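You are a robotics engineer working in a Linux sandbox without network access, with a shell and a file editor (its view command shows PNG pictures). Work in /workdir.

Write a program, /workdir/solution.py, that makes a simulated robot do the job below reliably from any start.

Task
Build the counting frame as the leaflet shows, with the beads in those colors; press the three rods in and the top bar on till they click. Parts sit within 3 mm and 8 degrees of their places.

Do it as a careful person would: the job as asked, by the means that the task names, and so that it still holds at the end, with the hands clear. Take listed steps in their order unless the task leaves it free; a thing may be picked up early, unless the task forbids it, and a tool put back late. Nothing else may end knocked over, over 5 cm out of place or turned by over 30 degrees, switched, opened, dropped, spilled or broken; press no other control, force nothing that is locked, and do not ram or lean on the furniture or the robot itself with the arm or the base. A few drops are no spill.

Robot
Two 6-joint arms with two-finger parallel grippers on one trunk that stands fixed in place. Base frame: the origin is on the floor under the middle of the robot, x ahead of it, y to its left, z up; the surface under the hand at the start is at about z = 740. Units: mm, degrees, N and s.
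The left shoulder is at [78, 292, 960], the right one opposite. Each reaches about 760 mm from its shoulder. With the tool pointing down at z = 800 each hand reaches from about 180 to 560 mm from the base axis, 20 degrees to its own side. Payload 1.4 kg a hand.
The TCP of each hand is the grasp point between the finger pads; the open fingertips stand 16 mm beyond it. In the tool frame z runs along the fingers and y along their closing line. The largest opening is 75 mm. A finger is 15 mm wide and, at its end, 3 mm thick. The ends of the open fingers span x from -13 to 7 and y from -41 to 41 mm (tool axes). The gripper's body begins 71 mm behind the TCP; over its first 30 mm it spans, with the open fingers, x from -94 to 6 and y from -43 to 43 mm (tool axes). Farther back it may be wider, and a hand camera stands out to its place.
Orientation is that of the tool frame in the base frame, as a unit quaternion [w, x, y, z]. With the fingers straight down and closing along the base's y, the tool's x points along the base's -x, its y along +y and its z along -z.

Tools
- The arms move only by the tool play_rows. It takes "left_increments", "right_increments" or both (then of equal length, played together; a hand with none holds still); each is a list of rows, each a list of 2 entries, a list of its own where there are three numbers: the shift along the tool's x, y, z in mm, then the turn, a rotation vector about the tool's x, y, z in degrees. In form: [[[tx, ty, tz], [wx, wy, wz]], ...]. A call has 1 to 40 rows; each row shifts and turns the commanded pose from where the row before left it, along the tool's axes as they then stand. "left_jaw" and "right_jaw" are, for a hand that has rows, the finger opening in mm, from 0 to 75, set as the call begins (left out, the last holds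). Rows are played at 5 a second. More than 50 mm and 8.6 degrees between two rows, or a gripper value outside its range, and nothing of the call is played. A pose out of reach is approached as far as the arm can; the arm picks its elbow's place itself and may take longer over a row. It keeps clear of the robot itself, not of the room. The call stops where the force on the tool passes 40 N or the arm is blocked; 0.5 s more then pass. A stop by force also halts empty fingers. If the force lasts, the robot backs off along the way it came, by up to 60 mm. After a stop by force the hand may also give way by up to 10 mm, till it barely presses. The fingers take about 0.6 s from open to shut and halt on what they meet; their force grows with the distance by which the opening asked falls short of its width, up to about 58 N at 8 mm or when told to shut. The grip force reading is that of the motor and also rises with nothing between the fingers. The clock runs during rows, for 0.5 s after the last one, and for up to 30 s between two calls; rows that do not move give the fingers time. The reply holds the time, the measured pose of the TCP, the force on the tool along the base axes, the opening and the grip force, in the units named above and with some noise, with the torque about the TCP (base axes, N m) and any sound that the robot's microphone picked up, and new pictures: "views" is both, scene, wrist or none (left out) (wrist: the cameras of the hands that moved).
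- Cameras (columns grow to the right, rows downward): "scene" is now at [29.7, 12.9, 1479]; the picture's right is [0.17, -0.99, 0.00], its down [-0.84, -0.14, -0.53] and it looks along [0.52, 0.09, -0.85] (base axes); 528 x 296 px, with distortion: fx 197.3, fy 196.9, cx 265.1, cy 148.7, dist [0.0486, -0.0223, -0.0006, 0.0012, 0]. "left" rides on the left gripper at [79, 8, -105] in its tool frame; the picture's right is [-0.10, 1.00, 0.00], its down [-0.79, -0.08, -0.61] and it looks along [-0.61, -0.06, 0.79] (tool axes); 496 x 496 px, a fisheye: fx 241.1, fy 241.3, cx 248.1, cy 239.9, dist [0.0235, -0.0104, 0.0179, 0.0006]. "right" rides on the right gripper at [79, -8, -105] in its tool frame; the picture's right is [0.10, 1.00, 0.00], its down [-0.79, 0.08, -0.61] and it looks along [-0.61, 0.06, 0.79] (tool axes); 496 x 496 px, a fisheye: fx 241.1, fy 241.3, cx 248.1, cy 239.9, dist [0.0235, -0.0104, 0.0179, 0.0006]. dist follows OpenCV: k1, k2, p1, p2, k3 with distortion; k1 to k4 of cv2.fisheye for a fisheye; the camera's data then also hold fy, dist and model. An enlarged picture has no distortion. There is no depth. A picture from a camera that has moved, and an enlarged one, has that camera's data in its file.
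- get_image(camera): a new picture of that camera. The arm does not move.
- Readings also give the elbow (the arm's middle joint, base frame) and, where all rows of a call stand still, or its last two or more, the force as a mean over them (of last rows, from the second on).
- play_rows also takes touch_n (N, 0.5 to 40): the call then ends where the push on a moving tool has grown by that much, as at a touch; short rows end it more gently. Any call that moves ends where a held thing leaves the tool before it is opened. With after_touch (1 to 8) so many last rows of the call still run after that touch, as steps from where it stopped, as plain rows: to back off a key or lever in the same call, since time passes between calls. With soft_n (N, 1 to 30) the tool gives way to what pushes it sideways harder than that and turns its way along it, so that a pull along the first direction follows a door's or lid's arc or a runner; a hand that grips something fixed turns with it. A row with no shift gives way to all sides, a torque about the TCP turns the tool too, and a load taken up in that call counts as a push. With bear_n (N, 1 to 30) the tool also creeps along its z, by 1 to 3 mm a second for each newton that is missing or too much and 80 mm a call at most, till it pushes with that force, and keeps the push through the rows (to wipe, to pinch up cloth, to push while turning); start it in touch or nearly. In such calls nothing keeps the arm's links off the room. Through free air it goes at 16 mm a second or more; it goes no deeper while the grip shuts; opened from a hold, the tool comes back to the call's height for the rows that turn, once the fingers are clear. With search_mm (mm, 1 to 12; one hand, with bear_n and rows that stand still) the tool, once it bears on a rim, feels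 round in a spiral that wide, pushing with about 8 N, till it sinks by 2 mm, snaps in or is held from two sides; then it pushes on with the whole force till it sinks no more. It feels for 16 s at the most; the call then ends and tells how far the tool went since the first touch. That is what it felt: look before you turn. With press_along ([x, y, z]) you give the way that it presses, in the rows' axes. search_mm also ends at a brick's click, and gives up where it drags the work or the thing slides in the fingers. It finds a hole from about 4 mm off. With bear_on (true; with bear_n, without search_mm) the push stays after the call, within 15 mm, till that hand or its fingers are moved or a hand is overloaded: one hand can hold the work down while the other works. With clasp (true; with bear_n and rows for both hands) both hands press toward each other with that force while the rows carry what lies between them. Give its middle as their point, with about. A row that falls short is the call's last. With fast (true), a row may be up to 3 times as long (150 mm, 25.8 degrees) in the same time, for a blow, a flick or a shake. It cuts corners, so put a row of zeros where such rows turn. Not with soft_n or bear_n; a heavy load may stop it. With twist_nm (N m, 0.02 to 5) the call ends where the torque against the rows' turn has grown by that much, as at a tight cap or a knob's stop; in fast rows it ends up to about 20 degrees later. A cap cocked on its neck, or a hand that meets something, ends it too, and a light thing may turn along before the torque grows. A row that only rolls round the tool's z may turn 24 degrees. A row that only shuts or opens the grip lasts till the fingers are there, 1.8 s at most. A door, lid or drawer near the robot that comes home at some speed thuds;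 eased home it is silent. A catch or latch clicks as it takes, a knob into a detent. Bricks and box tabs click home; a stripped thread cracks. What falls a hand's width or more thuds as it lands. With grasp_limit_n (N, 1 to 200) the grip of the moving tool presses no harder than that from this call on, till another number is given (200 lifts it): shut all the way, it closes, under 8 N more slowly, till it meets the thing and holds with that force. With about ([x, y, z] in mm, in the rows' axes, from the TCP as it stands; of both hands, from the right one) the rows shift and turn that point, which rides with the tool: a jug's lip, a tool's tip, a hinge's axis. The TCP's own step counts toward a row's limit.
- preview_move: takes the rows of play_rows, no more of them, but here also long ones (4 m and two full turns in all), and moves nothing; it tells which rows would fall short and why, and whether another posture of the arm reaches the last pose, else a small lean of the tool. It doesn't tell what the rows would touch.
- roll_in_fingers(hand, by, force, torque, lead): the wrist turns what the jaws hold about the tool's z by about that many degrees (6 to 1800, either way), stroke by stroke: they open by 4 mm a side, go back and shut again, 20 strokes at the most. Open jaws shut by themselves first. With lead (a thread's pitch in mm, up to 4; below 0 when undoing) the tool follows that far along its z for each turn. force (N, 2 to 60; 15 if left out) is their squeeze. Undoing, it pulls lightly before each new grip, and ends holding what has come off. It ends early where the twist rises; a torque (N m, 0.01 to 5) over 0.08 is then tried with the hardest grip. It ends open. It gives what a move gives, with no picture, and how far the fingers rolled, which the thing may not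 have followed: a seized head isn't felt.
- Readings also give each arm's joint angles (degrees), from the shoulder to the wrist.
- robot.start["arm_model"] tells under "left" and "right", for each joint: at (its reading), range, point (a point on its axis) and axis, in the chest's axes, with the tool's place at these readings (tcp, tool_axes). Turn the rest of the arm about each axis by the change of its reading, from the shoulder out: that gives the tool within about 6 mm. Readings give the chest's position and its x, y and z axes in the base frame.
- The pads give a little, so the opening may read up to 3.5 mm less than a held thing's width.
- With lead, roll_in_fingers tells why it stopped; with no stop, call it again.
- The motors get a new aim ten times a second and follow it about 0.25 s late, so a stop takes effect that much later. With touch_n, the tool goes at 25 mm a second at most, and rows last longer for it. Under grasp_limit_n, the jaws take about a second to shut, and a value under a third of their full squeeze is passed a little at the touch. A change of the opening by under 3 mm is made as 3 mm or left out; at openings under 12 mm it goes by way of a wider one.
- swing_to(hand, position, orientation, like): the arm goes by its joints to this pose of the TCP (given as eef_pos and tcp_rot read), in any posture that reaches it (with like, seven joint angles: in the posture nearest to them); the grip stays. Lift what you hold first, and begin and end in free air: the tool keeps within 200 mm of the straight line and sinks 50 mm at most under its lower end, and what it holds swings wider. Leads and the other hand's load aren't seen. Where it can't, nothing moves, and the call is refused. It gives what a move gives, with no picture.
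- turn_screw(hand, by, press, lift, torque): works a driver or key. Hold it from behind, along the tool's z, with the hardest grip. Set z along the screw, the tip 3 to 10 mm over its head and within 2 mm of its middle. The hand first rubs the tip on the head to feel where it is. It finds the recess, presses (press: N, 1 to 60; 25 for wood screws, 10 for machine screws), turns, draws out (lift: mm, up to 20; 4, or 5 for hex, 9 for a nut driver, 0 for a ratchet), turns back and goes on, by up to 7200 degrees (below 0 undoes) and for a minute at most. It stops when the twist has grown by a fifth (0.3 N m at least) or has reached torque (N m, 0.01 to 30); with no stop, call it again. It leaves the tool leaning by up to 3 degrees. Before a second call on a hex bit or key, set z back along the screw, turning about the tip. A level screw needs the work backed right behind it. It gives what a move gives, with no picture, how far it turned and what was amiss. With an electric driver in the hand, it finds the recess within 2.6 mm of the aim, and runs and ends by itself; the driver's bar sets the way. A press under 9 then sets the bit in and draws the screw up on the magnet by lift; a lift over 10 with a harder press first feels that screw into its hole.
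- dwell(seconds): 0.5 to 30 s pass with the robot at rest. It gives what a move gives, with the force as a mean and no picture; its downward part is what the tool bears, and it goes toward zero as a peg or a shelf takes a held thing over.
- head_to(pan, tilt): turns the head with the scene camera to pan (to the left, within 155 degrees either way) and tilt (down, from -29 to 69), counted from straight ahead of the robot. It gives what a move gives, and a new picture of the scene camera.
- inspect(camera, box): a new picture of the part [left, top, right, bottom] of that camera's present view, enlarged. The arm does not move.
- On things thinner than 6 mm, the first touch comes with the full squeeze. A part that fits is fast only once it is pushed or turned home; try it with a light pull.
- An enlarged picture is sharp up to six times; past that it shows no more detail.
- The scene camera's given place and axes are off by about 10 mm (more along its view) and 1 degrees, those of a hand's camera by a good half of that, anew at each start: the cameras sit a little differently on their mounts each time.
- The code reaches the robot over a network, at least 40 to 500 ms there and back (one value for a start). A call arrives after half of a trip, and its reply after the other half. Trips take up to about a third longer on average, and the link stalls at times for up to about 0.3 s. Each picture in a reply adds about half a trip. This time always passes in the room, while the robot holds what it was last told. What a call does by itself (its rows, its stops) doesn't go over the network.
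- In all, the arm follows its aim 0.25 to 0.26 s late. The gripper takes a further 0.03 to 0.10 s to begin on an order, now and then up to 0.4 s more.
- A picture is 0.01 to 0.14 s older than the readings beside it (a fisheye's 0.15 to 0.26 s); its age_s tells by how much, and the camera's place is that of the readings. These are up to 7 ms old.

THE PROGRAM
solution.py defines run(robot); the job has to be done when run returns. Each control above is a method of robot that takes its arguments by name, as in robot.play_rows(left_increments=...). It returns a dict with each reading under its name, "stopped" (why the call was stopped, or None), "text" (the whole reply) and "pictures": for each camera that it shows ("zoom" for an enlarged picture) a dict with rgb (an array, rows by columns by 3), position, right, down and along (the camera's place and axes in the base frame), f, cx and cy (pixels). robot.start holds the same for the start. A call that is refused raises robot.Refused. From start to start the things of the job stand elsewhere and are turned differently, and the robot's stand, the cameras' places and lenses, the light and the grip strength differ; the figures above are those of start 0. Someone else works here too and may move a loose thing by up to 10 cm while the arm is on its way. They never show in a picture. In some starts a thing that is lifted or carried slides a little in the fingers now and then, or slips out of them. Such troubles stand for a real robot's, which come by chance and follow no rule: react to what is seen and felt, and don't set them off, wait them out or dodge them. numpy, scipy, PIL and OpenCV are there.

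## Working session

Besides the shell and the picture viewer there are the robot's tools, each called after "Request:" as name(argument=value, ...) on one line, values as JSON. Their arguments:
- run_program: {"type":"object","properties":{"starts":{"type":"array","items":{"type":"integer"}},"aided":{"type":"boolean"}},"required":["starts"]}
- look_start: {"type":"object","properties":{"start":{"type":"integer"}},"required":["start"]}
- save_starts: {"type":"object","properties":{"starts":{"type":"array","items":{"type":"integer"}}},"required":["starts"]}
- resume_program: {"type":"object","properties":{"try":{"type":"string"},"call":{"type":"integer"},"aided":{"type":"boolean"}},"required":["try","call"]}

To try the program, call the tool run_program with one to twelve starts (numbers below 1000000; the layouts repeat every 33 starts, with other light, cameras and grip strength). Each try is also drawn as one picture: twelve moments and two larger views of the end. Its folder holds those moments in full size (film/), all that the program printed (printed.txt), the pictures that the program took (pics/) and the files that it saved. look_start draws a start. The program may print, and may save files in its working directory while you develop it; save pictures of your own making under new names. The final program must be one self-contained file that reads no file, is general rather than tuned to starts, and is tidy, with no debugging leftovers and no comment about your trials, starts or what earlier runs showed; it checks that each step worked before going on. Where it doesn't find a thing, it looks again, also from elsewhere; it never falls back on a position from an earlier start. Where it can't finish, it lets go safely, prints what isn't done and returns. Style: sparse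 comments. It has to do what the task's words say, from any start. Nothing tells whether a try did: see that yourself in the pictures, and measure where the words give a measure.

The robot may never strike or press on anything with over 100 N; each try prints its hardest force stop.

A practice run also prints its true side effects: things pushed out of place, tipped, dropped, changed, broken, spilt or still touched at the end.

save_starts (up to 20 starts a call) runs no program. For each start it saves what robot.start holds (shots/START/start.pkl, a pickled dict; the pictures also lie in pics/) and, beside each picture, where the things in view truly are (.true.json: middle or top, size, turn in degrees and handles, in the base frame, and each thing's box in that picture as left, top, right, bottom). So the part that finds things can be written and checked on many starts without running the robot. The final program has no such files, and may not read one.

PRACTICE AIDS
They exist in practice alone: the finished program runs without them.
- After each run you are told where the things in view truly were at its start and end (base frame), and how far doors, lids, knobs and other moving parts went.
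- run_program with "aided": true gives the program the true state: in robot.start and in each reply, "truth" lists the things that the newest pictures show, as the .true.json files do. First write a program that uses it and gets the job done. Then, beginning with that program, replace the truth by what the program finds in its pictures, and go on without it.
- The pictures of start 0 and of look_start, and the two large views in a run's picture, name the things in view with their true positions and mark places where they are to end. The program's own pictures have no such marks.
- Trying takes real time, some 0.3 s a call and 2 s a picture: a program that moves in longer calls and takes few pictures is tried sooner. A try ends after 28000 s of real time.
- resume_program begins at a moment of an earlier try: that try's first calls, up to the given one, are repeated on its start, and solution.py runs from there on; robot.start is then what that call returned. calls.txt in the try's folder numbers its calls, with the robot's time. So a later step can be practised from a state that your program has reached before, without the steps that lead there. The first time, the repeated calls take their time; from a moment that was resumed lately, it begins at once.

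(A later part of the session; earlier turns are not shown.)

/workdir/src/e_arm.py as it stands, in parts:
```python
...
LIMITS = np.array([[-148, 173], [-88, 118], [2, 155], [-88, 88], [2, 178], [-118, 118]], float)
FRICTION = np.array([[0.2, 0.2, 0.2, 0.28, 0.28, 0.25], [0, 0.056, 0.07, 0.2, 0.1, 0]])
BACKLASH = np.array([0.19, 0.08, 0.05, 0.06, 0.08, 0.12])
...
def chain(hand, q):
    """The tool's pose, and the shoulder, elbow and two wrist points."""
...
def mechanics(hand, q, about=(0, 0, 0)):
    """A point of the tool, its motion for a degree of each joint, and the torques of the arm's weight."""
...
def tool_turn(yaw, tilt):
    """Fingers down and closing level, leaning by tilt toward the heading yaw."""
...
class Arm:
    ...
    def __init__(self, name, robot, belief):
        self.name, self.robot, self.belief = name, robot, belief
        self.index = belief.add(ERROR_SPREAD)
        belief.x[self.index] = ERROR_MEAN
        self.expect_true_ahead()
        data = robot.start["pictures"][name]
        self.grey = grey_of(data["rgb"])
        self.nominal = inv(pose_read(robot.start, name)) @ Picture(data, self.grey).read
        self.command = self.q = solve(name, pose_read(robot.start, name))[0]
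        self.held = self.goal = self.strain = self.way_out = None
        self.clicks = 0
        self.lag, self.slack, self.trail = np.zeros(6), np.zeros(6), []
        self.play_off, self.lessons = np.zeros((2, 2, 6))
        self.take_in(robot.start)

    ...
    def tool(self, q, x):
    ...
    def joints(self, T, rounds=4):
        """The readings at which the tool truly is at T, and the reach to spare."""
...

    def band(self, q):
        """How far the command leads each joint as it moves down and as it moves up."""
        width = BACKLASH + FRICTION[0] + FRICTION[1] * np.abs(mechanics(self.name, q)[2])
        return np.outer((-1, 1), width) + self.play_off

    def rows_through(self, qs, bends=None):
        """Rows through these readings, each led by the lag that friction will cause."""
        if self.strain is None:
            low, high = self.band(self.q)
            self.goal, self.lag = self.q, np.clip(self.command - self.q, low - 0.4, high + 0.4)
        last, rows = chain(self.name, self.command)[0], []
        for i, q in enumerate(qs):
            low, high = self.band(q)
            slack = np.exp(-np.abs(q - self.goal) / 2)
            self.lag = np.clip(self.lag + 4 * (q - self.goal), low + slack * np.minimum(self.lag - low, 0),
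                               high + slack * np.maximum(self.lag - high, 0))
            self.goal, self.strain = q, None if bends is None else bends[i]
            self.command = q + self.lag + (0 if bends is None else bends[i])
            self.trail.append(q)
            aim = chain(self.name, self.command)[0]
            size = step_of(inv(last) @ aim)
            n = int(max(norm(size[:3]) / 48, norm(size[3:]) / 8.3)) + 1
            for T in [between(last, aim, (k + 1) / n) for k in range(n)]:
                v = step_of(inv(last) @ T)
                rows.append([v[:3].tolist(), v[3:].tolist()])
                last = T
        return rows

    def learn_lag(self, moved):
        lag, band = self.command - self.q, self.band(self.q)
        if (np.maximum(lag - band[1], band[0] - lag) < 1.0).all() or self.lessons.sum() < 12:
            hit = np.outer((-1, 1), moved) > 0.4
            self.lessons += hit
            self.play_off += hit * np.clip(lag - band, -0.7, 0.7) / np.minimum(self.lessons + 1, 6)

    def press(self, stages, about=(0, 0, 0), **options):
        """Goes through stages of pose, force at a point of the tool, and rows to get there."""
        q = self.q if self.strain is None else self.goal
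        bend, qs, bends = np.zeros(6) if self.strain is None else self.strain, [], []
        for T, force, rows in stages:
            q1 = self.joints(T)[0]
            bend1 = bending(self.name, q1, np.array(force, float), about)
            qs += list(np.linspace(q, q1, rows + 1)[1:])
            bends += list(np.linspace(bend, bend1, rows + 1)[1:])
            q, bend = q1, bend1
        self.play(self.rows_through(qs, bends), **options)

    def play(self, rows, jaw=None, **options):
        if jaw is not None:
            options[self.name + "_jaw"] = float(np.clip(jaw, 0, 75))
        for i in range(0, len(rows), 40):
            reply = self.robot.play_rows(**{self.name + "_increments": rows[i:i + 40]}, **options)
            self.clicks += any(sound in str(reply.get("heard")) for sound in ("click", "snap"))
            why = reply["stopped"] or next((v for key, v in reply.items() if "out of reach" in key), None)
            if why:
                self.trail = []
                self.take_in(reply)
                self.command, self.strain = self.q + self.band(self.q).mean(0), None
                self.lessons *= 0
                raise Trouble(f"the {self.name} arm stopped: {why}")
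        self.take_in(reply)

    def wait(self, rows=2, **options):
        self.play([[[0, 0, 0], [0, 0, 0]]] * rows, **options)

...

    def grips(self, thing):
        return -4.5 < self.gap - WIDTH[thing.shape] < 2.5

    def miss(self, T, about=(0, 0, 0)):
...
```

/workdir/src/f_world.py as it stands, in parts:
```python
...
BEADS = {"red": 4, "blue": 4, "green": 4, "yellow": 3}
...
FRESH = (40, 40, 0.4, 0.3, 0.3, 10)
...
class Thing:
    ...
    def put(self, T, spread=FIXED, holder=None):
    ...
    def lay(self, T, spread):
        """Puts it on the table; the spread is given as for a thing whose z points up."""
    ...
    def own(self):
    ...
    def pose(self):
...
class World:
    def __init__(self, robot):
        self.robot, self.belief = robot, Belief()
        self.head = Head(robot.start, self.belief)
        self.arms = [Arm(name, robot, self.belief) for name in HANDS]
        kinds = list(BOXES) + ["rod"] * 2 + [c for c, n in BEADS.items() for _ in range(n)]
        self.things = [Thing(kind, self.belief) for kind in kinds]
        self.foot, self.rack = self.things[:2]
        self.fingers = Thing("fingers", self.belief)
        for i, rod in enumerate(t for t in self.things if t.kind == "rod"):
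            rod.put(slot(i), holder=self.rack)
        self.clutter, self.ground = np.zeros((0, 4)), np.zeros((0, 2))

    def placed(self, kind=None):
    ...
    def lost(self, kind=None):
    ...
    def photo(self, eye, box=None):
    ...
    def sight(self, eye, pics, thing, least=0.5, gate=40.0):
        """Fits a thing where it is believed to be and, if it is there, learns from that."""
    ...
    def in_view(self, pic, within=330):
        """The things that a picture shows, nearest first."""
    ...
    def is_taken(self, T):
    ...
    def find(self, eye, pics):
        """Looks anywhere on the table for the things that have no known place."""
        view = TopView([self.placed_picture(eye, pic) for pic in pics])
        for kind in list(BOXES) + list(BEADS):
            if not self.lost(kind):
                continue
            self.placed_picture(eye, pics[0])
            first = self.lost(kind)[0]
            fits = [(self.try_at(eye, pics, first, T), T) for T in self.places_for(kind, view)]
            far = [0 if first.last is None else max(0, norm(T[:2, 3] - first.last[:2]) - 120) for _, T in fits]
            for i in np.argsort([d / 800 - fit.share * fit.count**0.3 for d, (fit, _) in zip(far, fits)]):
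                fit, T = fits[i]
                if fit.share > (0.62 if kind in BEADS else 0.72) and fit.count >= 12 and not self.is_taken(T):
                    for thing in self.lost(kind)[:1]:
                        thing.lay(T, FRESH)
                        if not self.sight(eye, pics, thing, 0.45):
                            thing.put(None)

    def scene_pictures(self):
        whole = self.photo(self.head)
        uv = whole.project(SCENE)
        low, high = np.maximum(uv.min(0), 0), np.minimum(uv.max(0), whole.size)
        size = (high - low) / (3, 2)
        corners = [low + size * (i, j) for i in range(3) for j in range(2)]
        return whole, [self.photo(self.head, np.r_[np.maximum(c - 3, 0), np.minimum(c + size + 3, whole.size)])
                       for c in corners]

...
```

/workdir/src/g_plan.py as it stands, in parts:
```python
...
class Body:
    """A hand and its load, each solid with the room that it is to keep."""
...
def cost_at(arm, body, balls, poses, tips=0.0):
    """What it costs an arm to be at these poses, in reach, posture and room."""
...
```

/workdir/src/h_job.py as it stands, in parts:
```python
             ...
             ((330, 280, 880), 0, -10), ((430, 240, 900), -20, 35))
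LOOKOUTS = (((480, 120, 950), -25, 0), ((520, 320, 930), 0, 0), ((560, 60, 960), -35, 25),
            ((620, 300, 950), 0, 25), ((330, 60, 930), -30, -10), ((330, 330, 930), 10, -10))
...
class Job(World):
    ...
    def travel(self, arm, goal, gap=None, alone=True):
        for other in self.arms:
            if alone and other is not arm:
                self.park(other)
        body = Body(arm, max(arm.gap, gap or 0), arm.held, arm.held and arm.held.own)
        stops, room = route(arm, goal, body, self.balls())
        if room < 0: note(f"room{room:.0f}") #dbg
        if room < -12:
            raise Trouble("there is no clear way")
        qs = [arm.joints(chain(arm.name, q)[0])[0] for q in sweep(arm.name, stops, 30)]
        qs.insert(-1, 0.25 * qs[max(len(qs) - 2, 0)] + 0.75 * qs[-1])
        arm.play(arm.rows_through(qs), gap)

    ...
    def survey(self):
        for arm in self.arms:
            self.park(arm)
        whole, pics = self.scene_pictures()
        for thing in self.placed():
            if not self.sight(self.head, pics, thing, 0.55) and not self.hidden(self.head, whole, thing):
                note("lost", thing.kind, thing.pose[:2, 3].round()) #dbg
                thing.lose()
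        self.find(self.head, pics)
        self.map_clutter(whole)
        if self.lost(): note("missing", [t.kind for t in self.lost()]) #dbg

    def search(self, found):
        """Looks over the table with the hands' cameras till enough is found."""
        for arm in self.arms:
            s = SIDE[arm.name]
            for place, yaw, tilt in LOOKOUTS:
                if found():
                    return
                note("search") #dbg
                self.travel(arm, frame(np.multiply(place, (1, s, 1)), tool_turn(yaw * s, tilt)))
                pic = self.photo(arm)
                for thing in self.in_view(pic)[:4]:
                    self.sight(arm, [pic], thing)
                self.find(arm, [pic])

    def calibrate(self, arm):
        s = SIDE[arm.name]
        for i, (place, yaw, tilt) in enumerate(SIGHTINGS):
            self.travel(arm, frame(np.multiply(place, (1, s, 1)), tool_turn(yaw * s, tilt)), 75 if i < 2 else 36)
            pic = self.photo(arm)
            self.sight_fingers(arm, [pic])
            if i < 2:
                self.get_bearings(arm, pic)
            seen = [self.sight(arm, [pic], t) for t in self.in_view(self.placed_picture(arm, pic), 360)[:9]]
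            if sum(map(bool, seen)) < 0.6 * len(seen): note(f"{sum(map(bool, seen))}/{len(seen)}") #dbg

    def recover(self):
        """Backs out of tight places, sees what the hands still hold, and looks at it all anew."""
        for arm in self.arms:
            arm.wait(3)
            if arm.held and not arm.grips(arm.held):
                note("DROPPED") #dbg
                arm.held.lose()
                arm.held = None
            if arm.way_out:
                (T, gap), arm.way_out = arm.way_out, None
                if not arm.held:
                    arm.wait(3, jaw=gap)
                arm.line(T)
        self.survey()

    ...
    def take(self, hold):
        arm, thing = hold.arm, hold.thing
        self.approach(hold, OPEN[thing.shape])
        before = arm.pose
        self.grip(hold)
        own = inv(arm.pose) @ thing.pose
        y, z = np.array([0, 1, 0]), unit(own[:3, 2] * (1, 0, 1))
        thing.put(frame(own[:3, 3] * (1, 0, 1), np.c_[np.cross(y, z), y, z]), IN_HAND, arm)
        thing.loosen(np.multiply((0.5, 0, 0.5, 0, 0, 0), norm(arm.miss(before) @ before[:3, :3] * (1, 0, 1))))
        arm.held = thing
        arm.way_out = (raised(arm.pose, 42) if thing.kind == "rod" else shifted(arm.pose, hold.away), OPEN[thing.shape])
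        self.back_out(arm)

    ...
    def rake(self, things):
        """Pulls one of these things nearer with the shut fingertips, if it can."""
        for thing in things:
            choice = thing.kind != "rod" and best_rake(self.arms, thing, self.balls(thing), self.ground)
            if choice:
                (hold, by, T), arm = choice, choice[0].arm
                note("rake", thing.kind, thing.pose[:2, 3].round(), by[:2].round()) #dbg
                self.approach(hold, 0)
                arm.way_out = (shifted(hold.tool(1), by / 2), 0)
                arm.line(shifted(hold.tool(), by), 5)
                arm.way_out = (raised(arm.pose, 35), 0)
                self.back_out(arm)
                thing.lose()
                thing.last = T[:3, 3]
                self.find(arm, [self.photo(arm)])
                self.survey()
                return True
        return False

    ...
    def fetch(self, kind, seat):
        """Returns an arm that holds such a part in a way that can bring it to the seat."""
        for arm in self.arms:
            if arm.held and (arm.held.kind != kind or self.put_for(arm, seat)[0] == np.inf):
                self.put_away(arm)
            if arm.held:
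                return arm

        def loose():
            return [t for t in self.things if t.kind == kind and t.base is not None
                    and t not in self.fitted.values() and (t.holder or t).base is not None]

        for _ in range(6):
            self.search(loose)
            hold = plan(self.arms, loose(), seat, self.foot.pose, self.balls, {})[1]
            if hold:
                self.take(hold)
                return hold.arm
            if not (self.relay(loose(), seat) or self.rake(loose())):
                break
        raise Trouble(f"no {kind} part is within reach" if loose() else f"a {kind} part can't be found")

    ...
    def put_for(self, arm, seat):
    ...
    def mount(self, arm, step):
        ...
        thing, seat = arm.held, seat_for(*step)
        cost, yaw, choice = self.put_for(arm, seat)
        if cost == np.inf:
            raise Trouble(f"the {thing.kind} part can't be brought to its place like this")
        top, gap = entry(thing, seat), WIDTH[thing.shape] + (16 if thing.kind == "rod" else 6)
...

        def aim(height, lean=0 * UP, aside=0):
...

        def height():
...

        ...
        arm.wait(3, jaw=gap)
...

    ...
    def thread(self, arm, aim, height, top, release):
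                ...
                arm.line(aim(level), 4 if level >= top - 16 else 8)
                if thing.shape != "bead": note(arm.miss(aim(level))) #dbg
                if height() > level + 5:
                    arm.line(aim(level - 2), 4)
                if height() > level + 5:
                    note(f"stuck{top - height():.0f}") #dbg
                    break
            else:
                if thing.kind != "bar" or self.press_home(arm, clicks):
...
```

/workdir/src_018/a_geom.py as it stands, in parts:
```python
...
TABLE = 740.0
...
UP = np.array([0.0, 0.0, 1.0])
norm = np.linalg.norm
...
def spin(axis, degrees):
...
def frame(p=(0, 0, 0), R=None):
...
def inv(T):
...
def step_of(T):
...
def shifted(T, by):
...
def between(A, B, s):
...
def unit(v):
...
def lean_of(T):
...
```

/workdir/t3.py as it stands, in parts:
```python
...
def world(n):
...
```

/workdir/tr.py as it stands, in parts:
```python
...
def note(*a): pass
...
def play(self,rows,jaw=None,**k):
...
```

View /workdir/tmp/m.png

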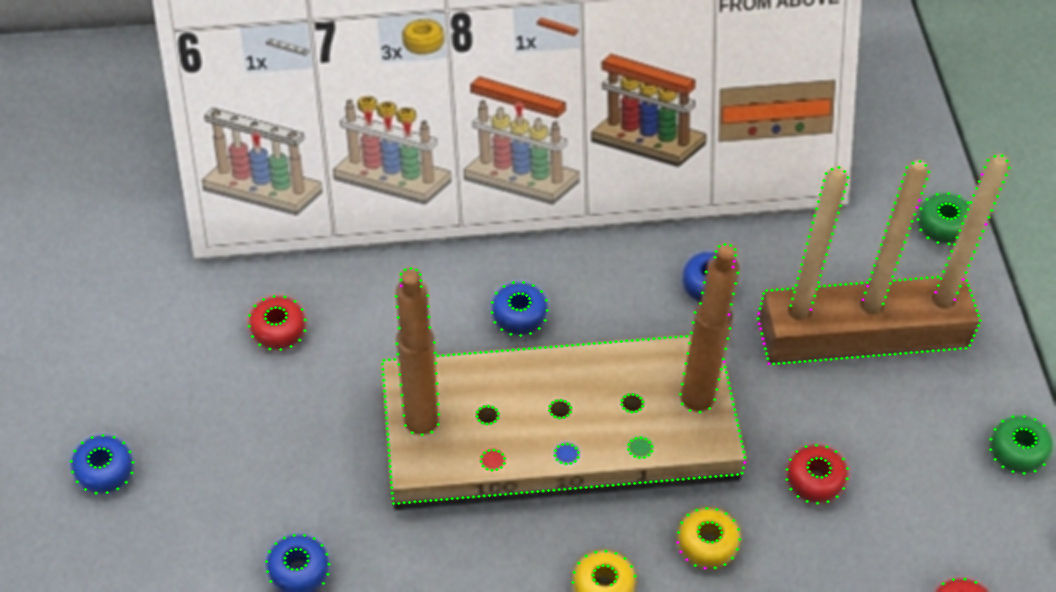

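```bash
cd /workdir && python - <<'E'
def sub(f,*pairs):
    s=open(f).read()
    for a,b in pairs:
        if isinstance(a,tuple): i=s.index(a[0]);j=s.index(a[1],i);s=s[:i]+b+s[j:]
        else:
            assert s.count(a)==1,(s.count(a),a);s=s.replace(a,b)
    open(f,'w').write(s)
import inspect;open('ed.py','w').write('''def sub(f,*pairs):
    f={'a':'a_geom','c':'c_vision','d':'d_models','e':'e_arm','f':'f_world','g':'g_plan','h':'h_job'}.get(f,f);f=f if '.' in f else f'/workdir/src/{f}.py'
    s=open(f).read()
    for a,b in pairs:
        if isinstance(a,tuple): i=s.index(a[0]);j=s.index(a[1],i);s=s[:i]+b+s[j:]
        else:
            assert s.count(a)==1,(s.count(a),a);s=s.replace(a,b)
    open(f,'w').write(s)
''')
sub('src/e_arm.py',
("[[0.2, 0.2, 0.2, 0.28, 0.28, 0.25], [0, 0.056, 0.07, 0.2, 0.1, 0]]","[[0.25, 0.17, 0.15, 0.36, 0.36, 0.33], [0, 0.068, 0.08, 0.23, 0.16, 0]]"),
("        self.play_off, self.lessons = np.zeros((2, 2, 6))\n",""),
("        self.clicks = 0\n","        self.clicks = self.tries = 0\n"),
(("    def band(self, q):","            self.goal, self.strain = q,"),'''    def band(self, q):
        """How far the command leads each joint as it moves."""
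        return BACKLASH + FRICTION[0] + FRICTION[1] * np.abs(mechanics(self.name, q)[2])

    def rows_through(self, qs, bends=None):
        """Rows through these readings, each led by the lag that friction will cause."""
        if self.strain is None:
            self.goal = self.q
        last, rows = chain(self.name, self.command)[0], []
        for i, q in enumerate(qs):
            band = self.band(q)
            self.lag = np.clip(self.lag + 4 * (q - self.goal), -band, band)
'''),
(("    def learn_lag(","    def press("),'''    def go(self, qs, jaw=None):
        """Moves through these readings; what it misses by corrects the idea of the commanded pose."""
        self.play(self.rows_through(qs), jaw)
        short = (self.goal - self.q) * (np.abs(self.lag) > self.band(self.goal) - 0.02)
        size = norm(mechanics(self.name, self.q)[1][:3] @ short)
        self.command = self.command - 0.35 * short / max(1, size / 5)

'''),
("    def press(self, stages, about=(0, 0, 0), **options):","    def press(self, stages, about=(0, 0, 0)):"),
("self.play(self.rows_through(qs, bends), **options)","self.play(self.rows_through(qs, bends))"),
("""    def play(self, rows, jaw=None, **options):
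        if jaw is not None:
            options[self.name + "_jaw"] = float(np.clip(jaw, 0, 75))
""","""    def play(self, rows, jaw=None):
        options = {} if jaw is None else {self.name + "_jaw": float(np.clip(jaw, 0, 75))}
"""),
("""                self.command, self.strain = self.q + self.band(self.q).mean(0), None
                self.lessons *= 0
""","""                self.command, self.lag, self.strain = self.q, np.zeros(6), None
"""),
(("    def wait(self","    def grips("),'''    def wait(self, rows=3, jaw=None):
        self.play([[[0, 0, 0], [0, 0, 0]]] * rows, jaw)

    def line(self, T, pace=12.0):
        """Goes straight to T by so many mm a row."""
        start = self.pose
        size = step_of(inv(start) @ T)
        n = int(max(norm(size[:3]) / pace, norm(size[3:]) / 4)) + 1
        self.go([self.joints(between(start, T, s))[0] for s in [*np.arange(1, n) / n, 1 - 0.25 / n, 1]])

'''))
sub('src/f_world.py',
("        self.clutter, self.ground = np.zeros((0, 4)), np.zeros((0, 2))\n","        self.clutter, self.ground, self.hints = np.zeros((0, 4)), np.zeros((0, 2)), []\n"),
(("                if fit.share > (0.62 if kind in BEADS else 0.72)","    def scene_pictures"),'''                if fit.share < 0.4 or self.is_taken(T) or not self.lost(kind):
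                    continue
                thing = self.lost(kind)[0]
                if fit.share > 0.74 and fit.count >= 18:
                    thing.lay(T, FRESH)
                    if self.sight(eye, pics, thing, 0.6):
                        continue
                    thing.put(None)
                if eye is self.head:
                    self.hints.append((fit.share, kind, T[:3, 3]))

'''))
sub('src/h_job.py',
(("LOOKOUTS = ","IN_HAND"),""),
("arm.play(arm.rows_through(qs), gap)","arm.go(qs, gap)"),
("        self.find(self.head, pics)\n","        self.hints = []\n        self.find(self.head, pics)\n"),
(("    def search(self, found):","    def calibrate("),'''    def lookout(self, point):
        """An arm and a pose from which its camera looks freely at this point of the table."""
        balls, best = self.balls(), (np.inf, None, None)
        tall = balls[(balls[:, 2] > TABLE + 16) & (norm(balls[:, :3] - point, axis=1) > 25)]
        for arm in self.arms:
            body = Body(arm, 75, arm.held, arm.held and arm.held.own)
            for yaw, tilt, away, up in itertools.product(range(-60, 61, 20), (0, 20, 40), (0, 50, 110), (130, 200)):
                T = frame(point + spin(2, yaw) @ (-away, 0, up), tool_turn(yaw, tilt))
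                eye = (T @ arm.nominal)[:3, 3]
                ray = unit(eye - point)
                if not -25 < np.degrees(np.arccos(ray[2])) - tilt < 25:
                    continue
                free = np.min(norm(np.cross(tall[:, :3] - point, ray), axis=1) - tall[:, 3], initial=25)
                cost = norm(eye - point) / 100 - free / 6 + 5 * bool(arm.held)
                if cost < best[0]:
                    best = min(best, (cost + cost_at(arm, body, balls, [T]), arm, T), key=lambda view: view[0])
        return best[1:]

    def search(self, found):
        """Looks with the hands' cameras at likely places, then all over, till enough is found."""
        places = [p for _, kind, p in sorted(self.hints, key=lambda hint: -hint[0]) if self.lost(kind)][:6]
        places += [t.last for t in self.lost() if t.last is not None]
        places += [(x, y, 0) for x in (640, 480, 320) for y in (-80, 100, -260, 280)]
        for x, y, _ in places:
            if found():
                return
            arm, T = self.lookout(np.array([x, y, TABLE + 8]))
            note("search", round(x), round(y)) #dbg
            if arm:
                self.travel(arm, T, None if arm.held else 75)
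                pic = self.photo(arm)
                for thing in self.in_view(pic)[:4]:
                    self.sight(arm, [pic], thing)
                self.find(arm, [pic])

'''),
("        arm.held = thing\n","        arm.held, arm.tries = thing, 0\n"),
("                arm.line(shifted(hold.tool(), by), 5)\n","""                pull = (shifted(hold.tool(), by), unit(by) - 3 * UP, int(norm(by) / 4))
                arm.press([(hold.tool(), -3 * UP, 4), pull], (7.8, 0, 16))
"""),
("if arm.held and (arm.held.kind != kind or self.put_for(arm, seat)[0] == np.inf):","if arm.held and (arm.held.kind != kind or arm.tries >= 2 or self.put_for(arm, seat)[0] == np.inf):"),
("        cost, yaw, choice = self.put_for(arm, seat)\n","        cost, yaw, choice = self.put_for(arm, seat)\n        arm.tries += 1\n"),
("""                if thing.shape != "bead": note(arm.miss(aim(level))) #dbg
""","""                if thing.shape != "bead": note(arm.miss(aim(level))) #dbg
                for push in (1, 2, 3, 2, 3, 4):
                    if height() > top - 4:
                        way = unit(arm.miss(aim(top), thing.own[:3, 3]) * (1, 1, 0))
                        arm.press([(aim(top - 3), push * way - 2 * UP, 4)], thing.own[:3, 3])
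                        note("n", arm.miss(aim(top), thing.own[:3, 3])) #dbg
"""))
s=open('src/h_job.py').read().replace("arm.wait(3, jaw=","arm.wait(jaw=").replace("arm.wait(3)","arm.wait()");open('src/h_job.py','w').write(s)
E
cat > t6.py <<'E'
from t3 import *
w=world(8)
for p in [(620,-207),(745,-302),(656,-44)]+[(x, y) for x in (640, 480, 320) for y in (-80, 100, -260, 280)]:
    t0=time.process_time();a,T=w.lookout(np.array([*p,748.]));print(p,a and (a.name,T[:3,3],round(180-lean_of(T)),(T@a.nominal)[:3,3]),round(time.process_time()-t0,2))
E
python t6.py
```

```text
(620, -207) ('right', array([ 620., -207.,  948.]), 40, array([ 527.4, -294.5,  977.2])) 0.09
(745, -302) ('right', array([ 635., -302.,  948.]), 40, array([ 507.8, -309.5,  977.2])) 0.08
(656, -44) ('left', array([601. ,  51.3, 878. ]), 40, array([543.2, 165.9, 906.7])) 0.07
(640, -80) ('right', array([640., -80., 878.]), 40, array([ 523. , -130.6,  907.2])) 0.07
(640, 100) ('left', array([640., 100., 878.]), 40, array([522.1, 150.6, 906.7])) 0.06
(640, -260) ('right', array([ 640., -260.,  878.]), 40, array([ 547.4, -347.5,  907.2])) 0.08
(640, 280) ('left', array([640., 280., 878.]), 40, array([546.5, 367.9, 906.7])) 0.07
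(480, -80) ('left', array([480., -80., 878.]), 40, array([386.5,   7.9, 906.7])) 0.08
(480, 100) ('right', array([480., 100., 878.]), 40, array([387.4,  12.5, 907.2])) 0.08
(480, -260) ('right', array([ 480., -260.,  878.]), 40, array([ 352.8, -267.5,  907.2])) 0.08
(480, 280) ('left', array([480., 280., 878.]), 40, array([351.9, 287.3, 906.7])) 0.07
(320, -80) ('right', array([320., -80., 878.]), 40, array([ 227.4, -167.5,  907.2])) 0.08
(320, 100) ('right', array([320., 100., 878.]), 40, array([262.9, -13.9, 907.2])) 0.08
(320, -260) ('left', array([ 320., -260.,  878.]), 40, array([ 262.2, -145.4,  906.7])) 0.07
(320, 280) ('left', array([320., 280., 878.]), 20, array([209.4, 287.3, 948.8])) 0.08
```

```bash
cd /workdir && cat build.sh && wc -l src/* && cat dev.py
```

```text
#!/bin/bash
# build.sh [extra files] -> solution.py ; build.sh final -> without #dbg lines
cd /workdir
if [ "$1" = final ]; then cat src/*.py | grep -v '#dbg$' > solution.py; else cat src/*.py "$@" > solution.py; fi
python -m py_compile solution.py
  136 src/a_geom.py
  286 src/c_vision.py
  135 src/d_models.py
  267 src/e_arm.py
  316 src/f_world.py
  368 src/g_plan.py
  526 src/h_job.py
 2034 total


import pickle,time,traceback
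np.set_printoptions(precision=1,suppress=True,linewidth=200)
TRIES=3
def note(*a): print(*a,end=' ')
def extra(r): return [l for l in r['text'].split('\n') if l and not l.startswith(('left','right','chest','head','t:'))] or ''
class Log:
    def __init__(s,robot): s.r=robot;s.n=0;s.start=robot.start;s.Refused=robot.Refused;s.log=[('start',{},{k:v for k,v in robot.start.items() if k!='pictures'})]
    def __getattr__(s,n):
        def f(**k):
            r=getattr(s.r,n)(**k);s.log.append((n,k,{a:b for a,b in r.items() if a!='pictures'}))
            s.n+=n in('get_image','inspect')
            if n=='play_rows' and extra(r) and extra(r)!=['heard: snap']: note('<'+' '.join(extra(r)).replace('heard: ','')+'>')
            return r
        return f
run0=run
def run(robot):
    L=Log(robot);t=time.time()
    try: run0(L)
    finally:
        print('\ncalls',len(L.log),'real',round(time.time()-t),'cpu',round(time.process_time()));pickle.dump(L.log,open('log.pkl','wb'))
```

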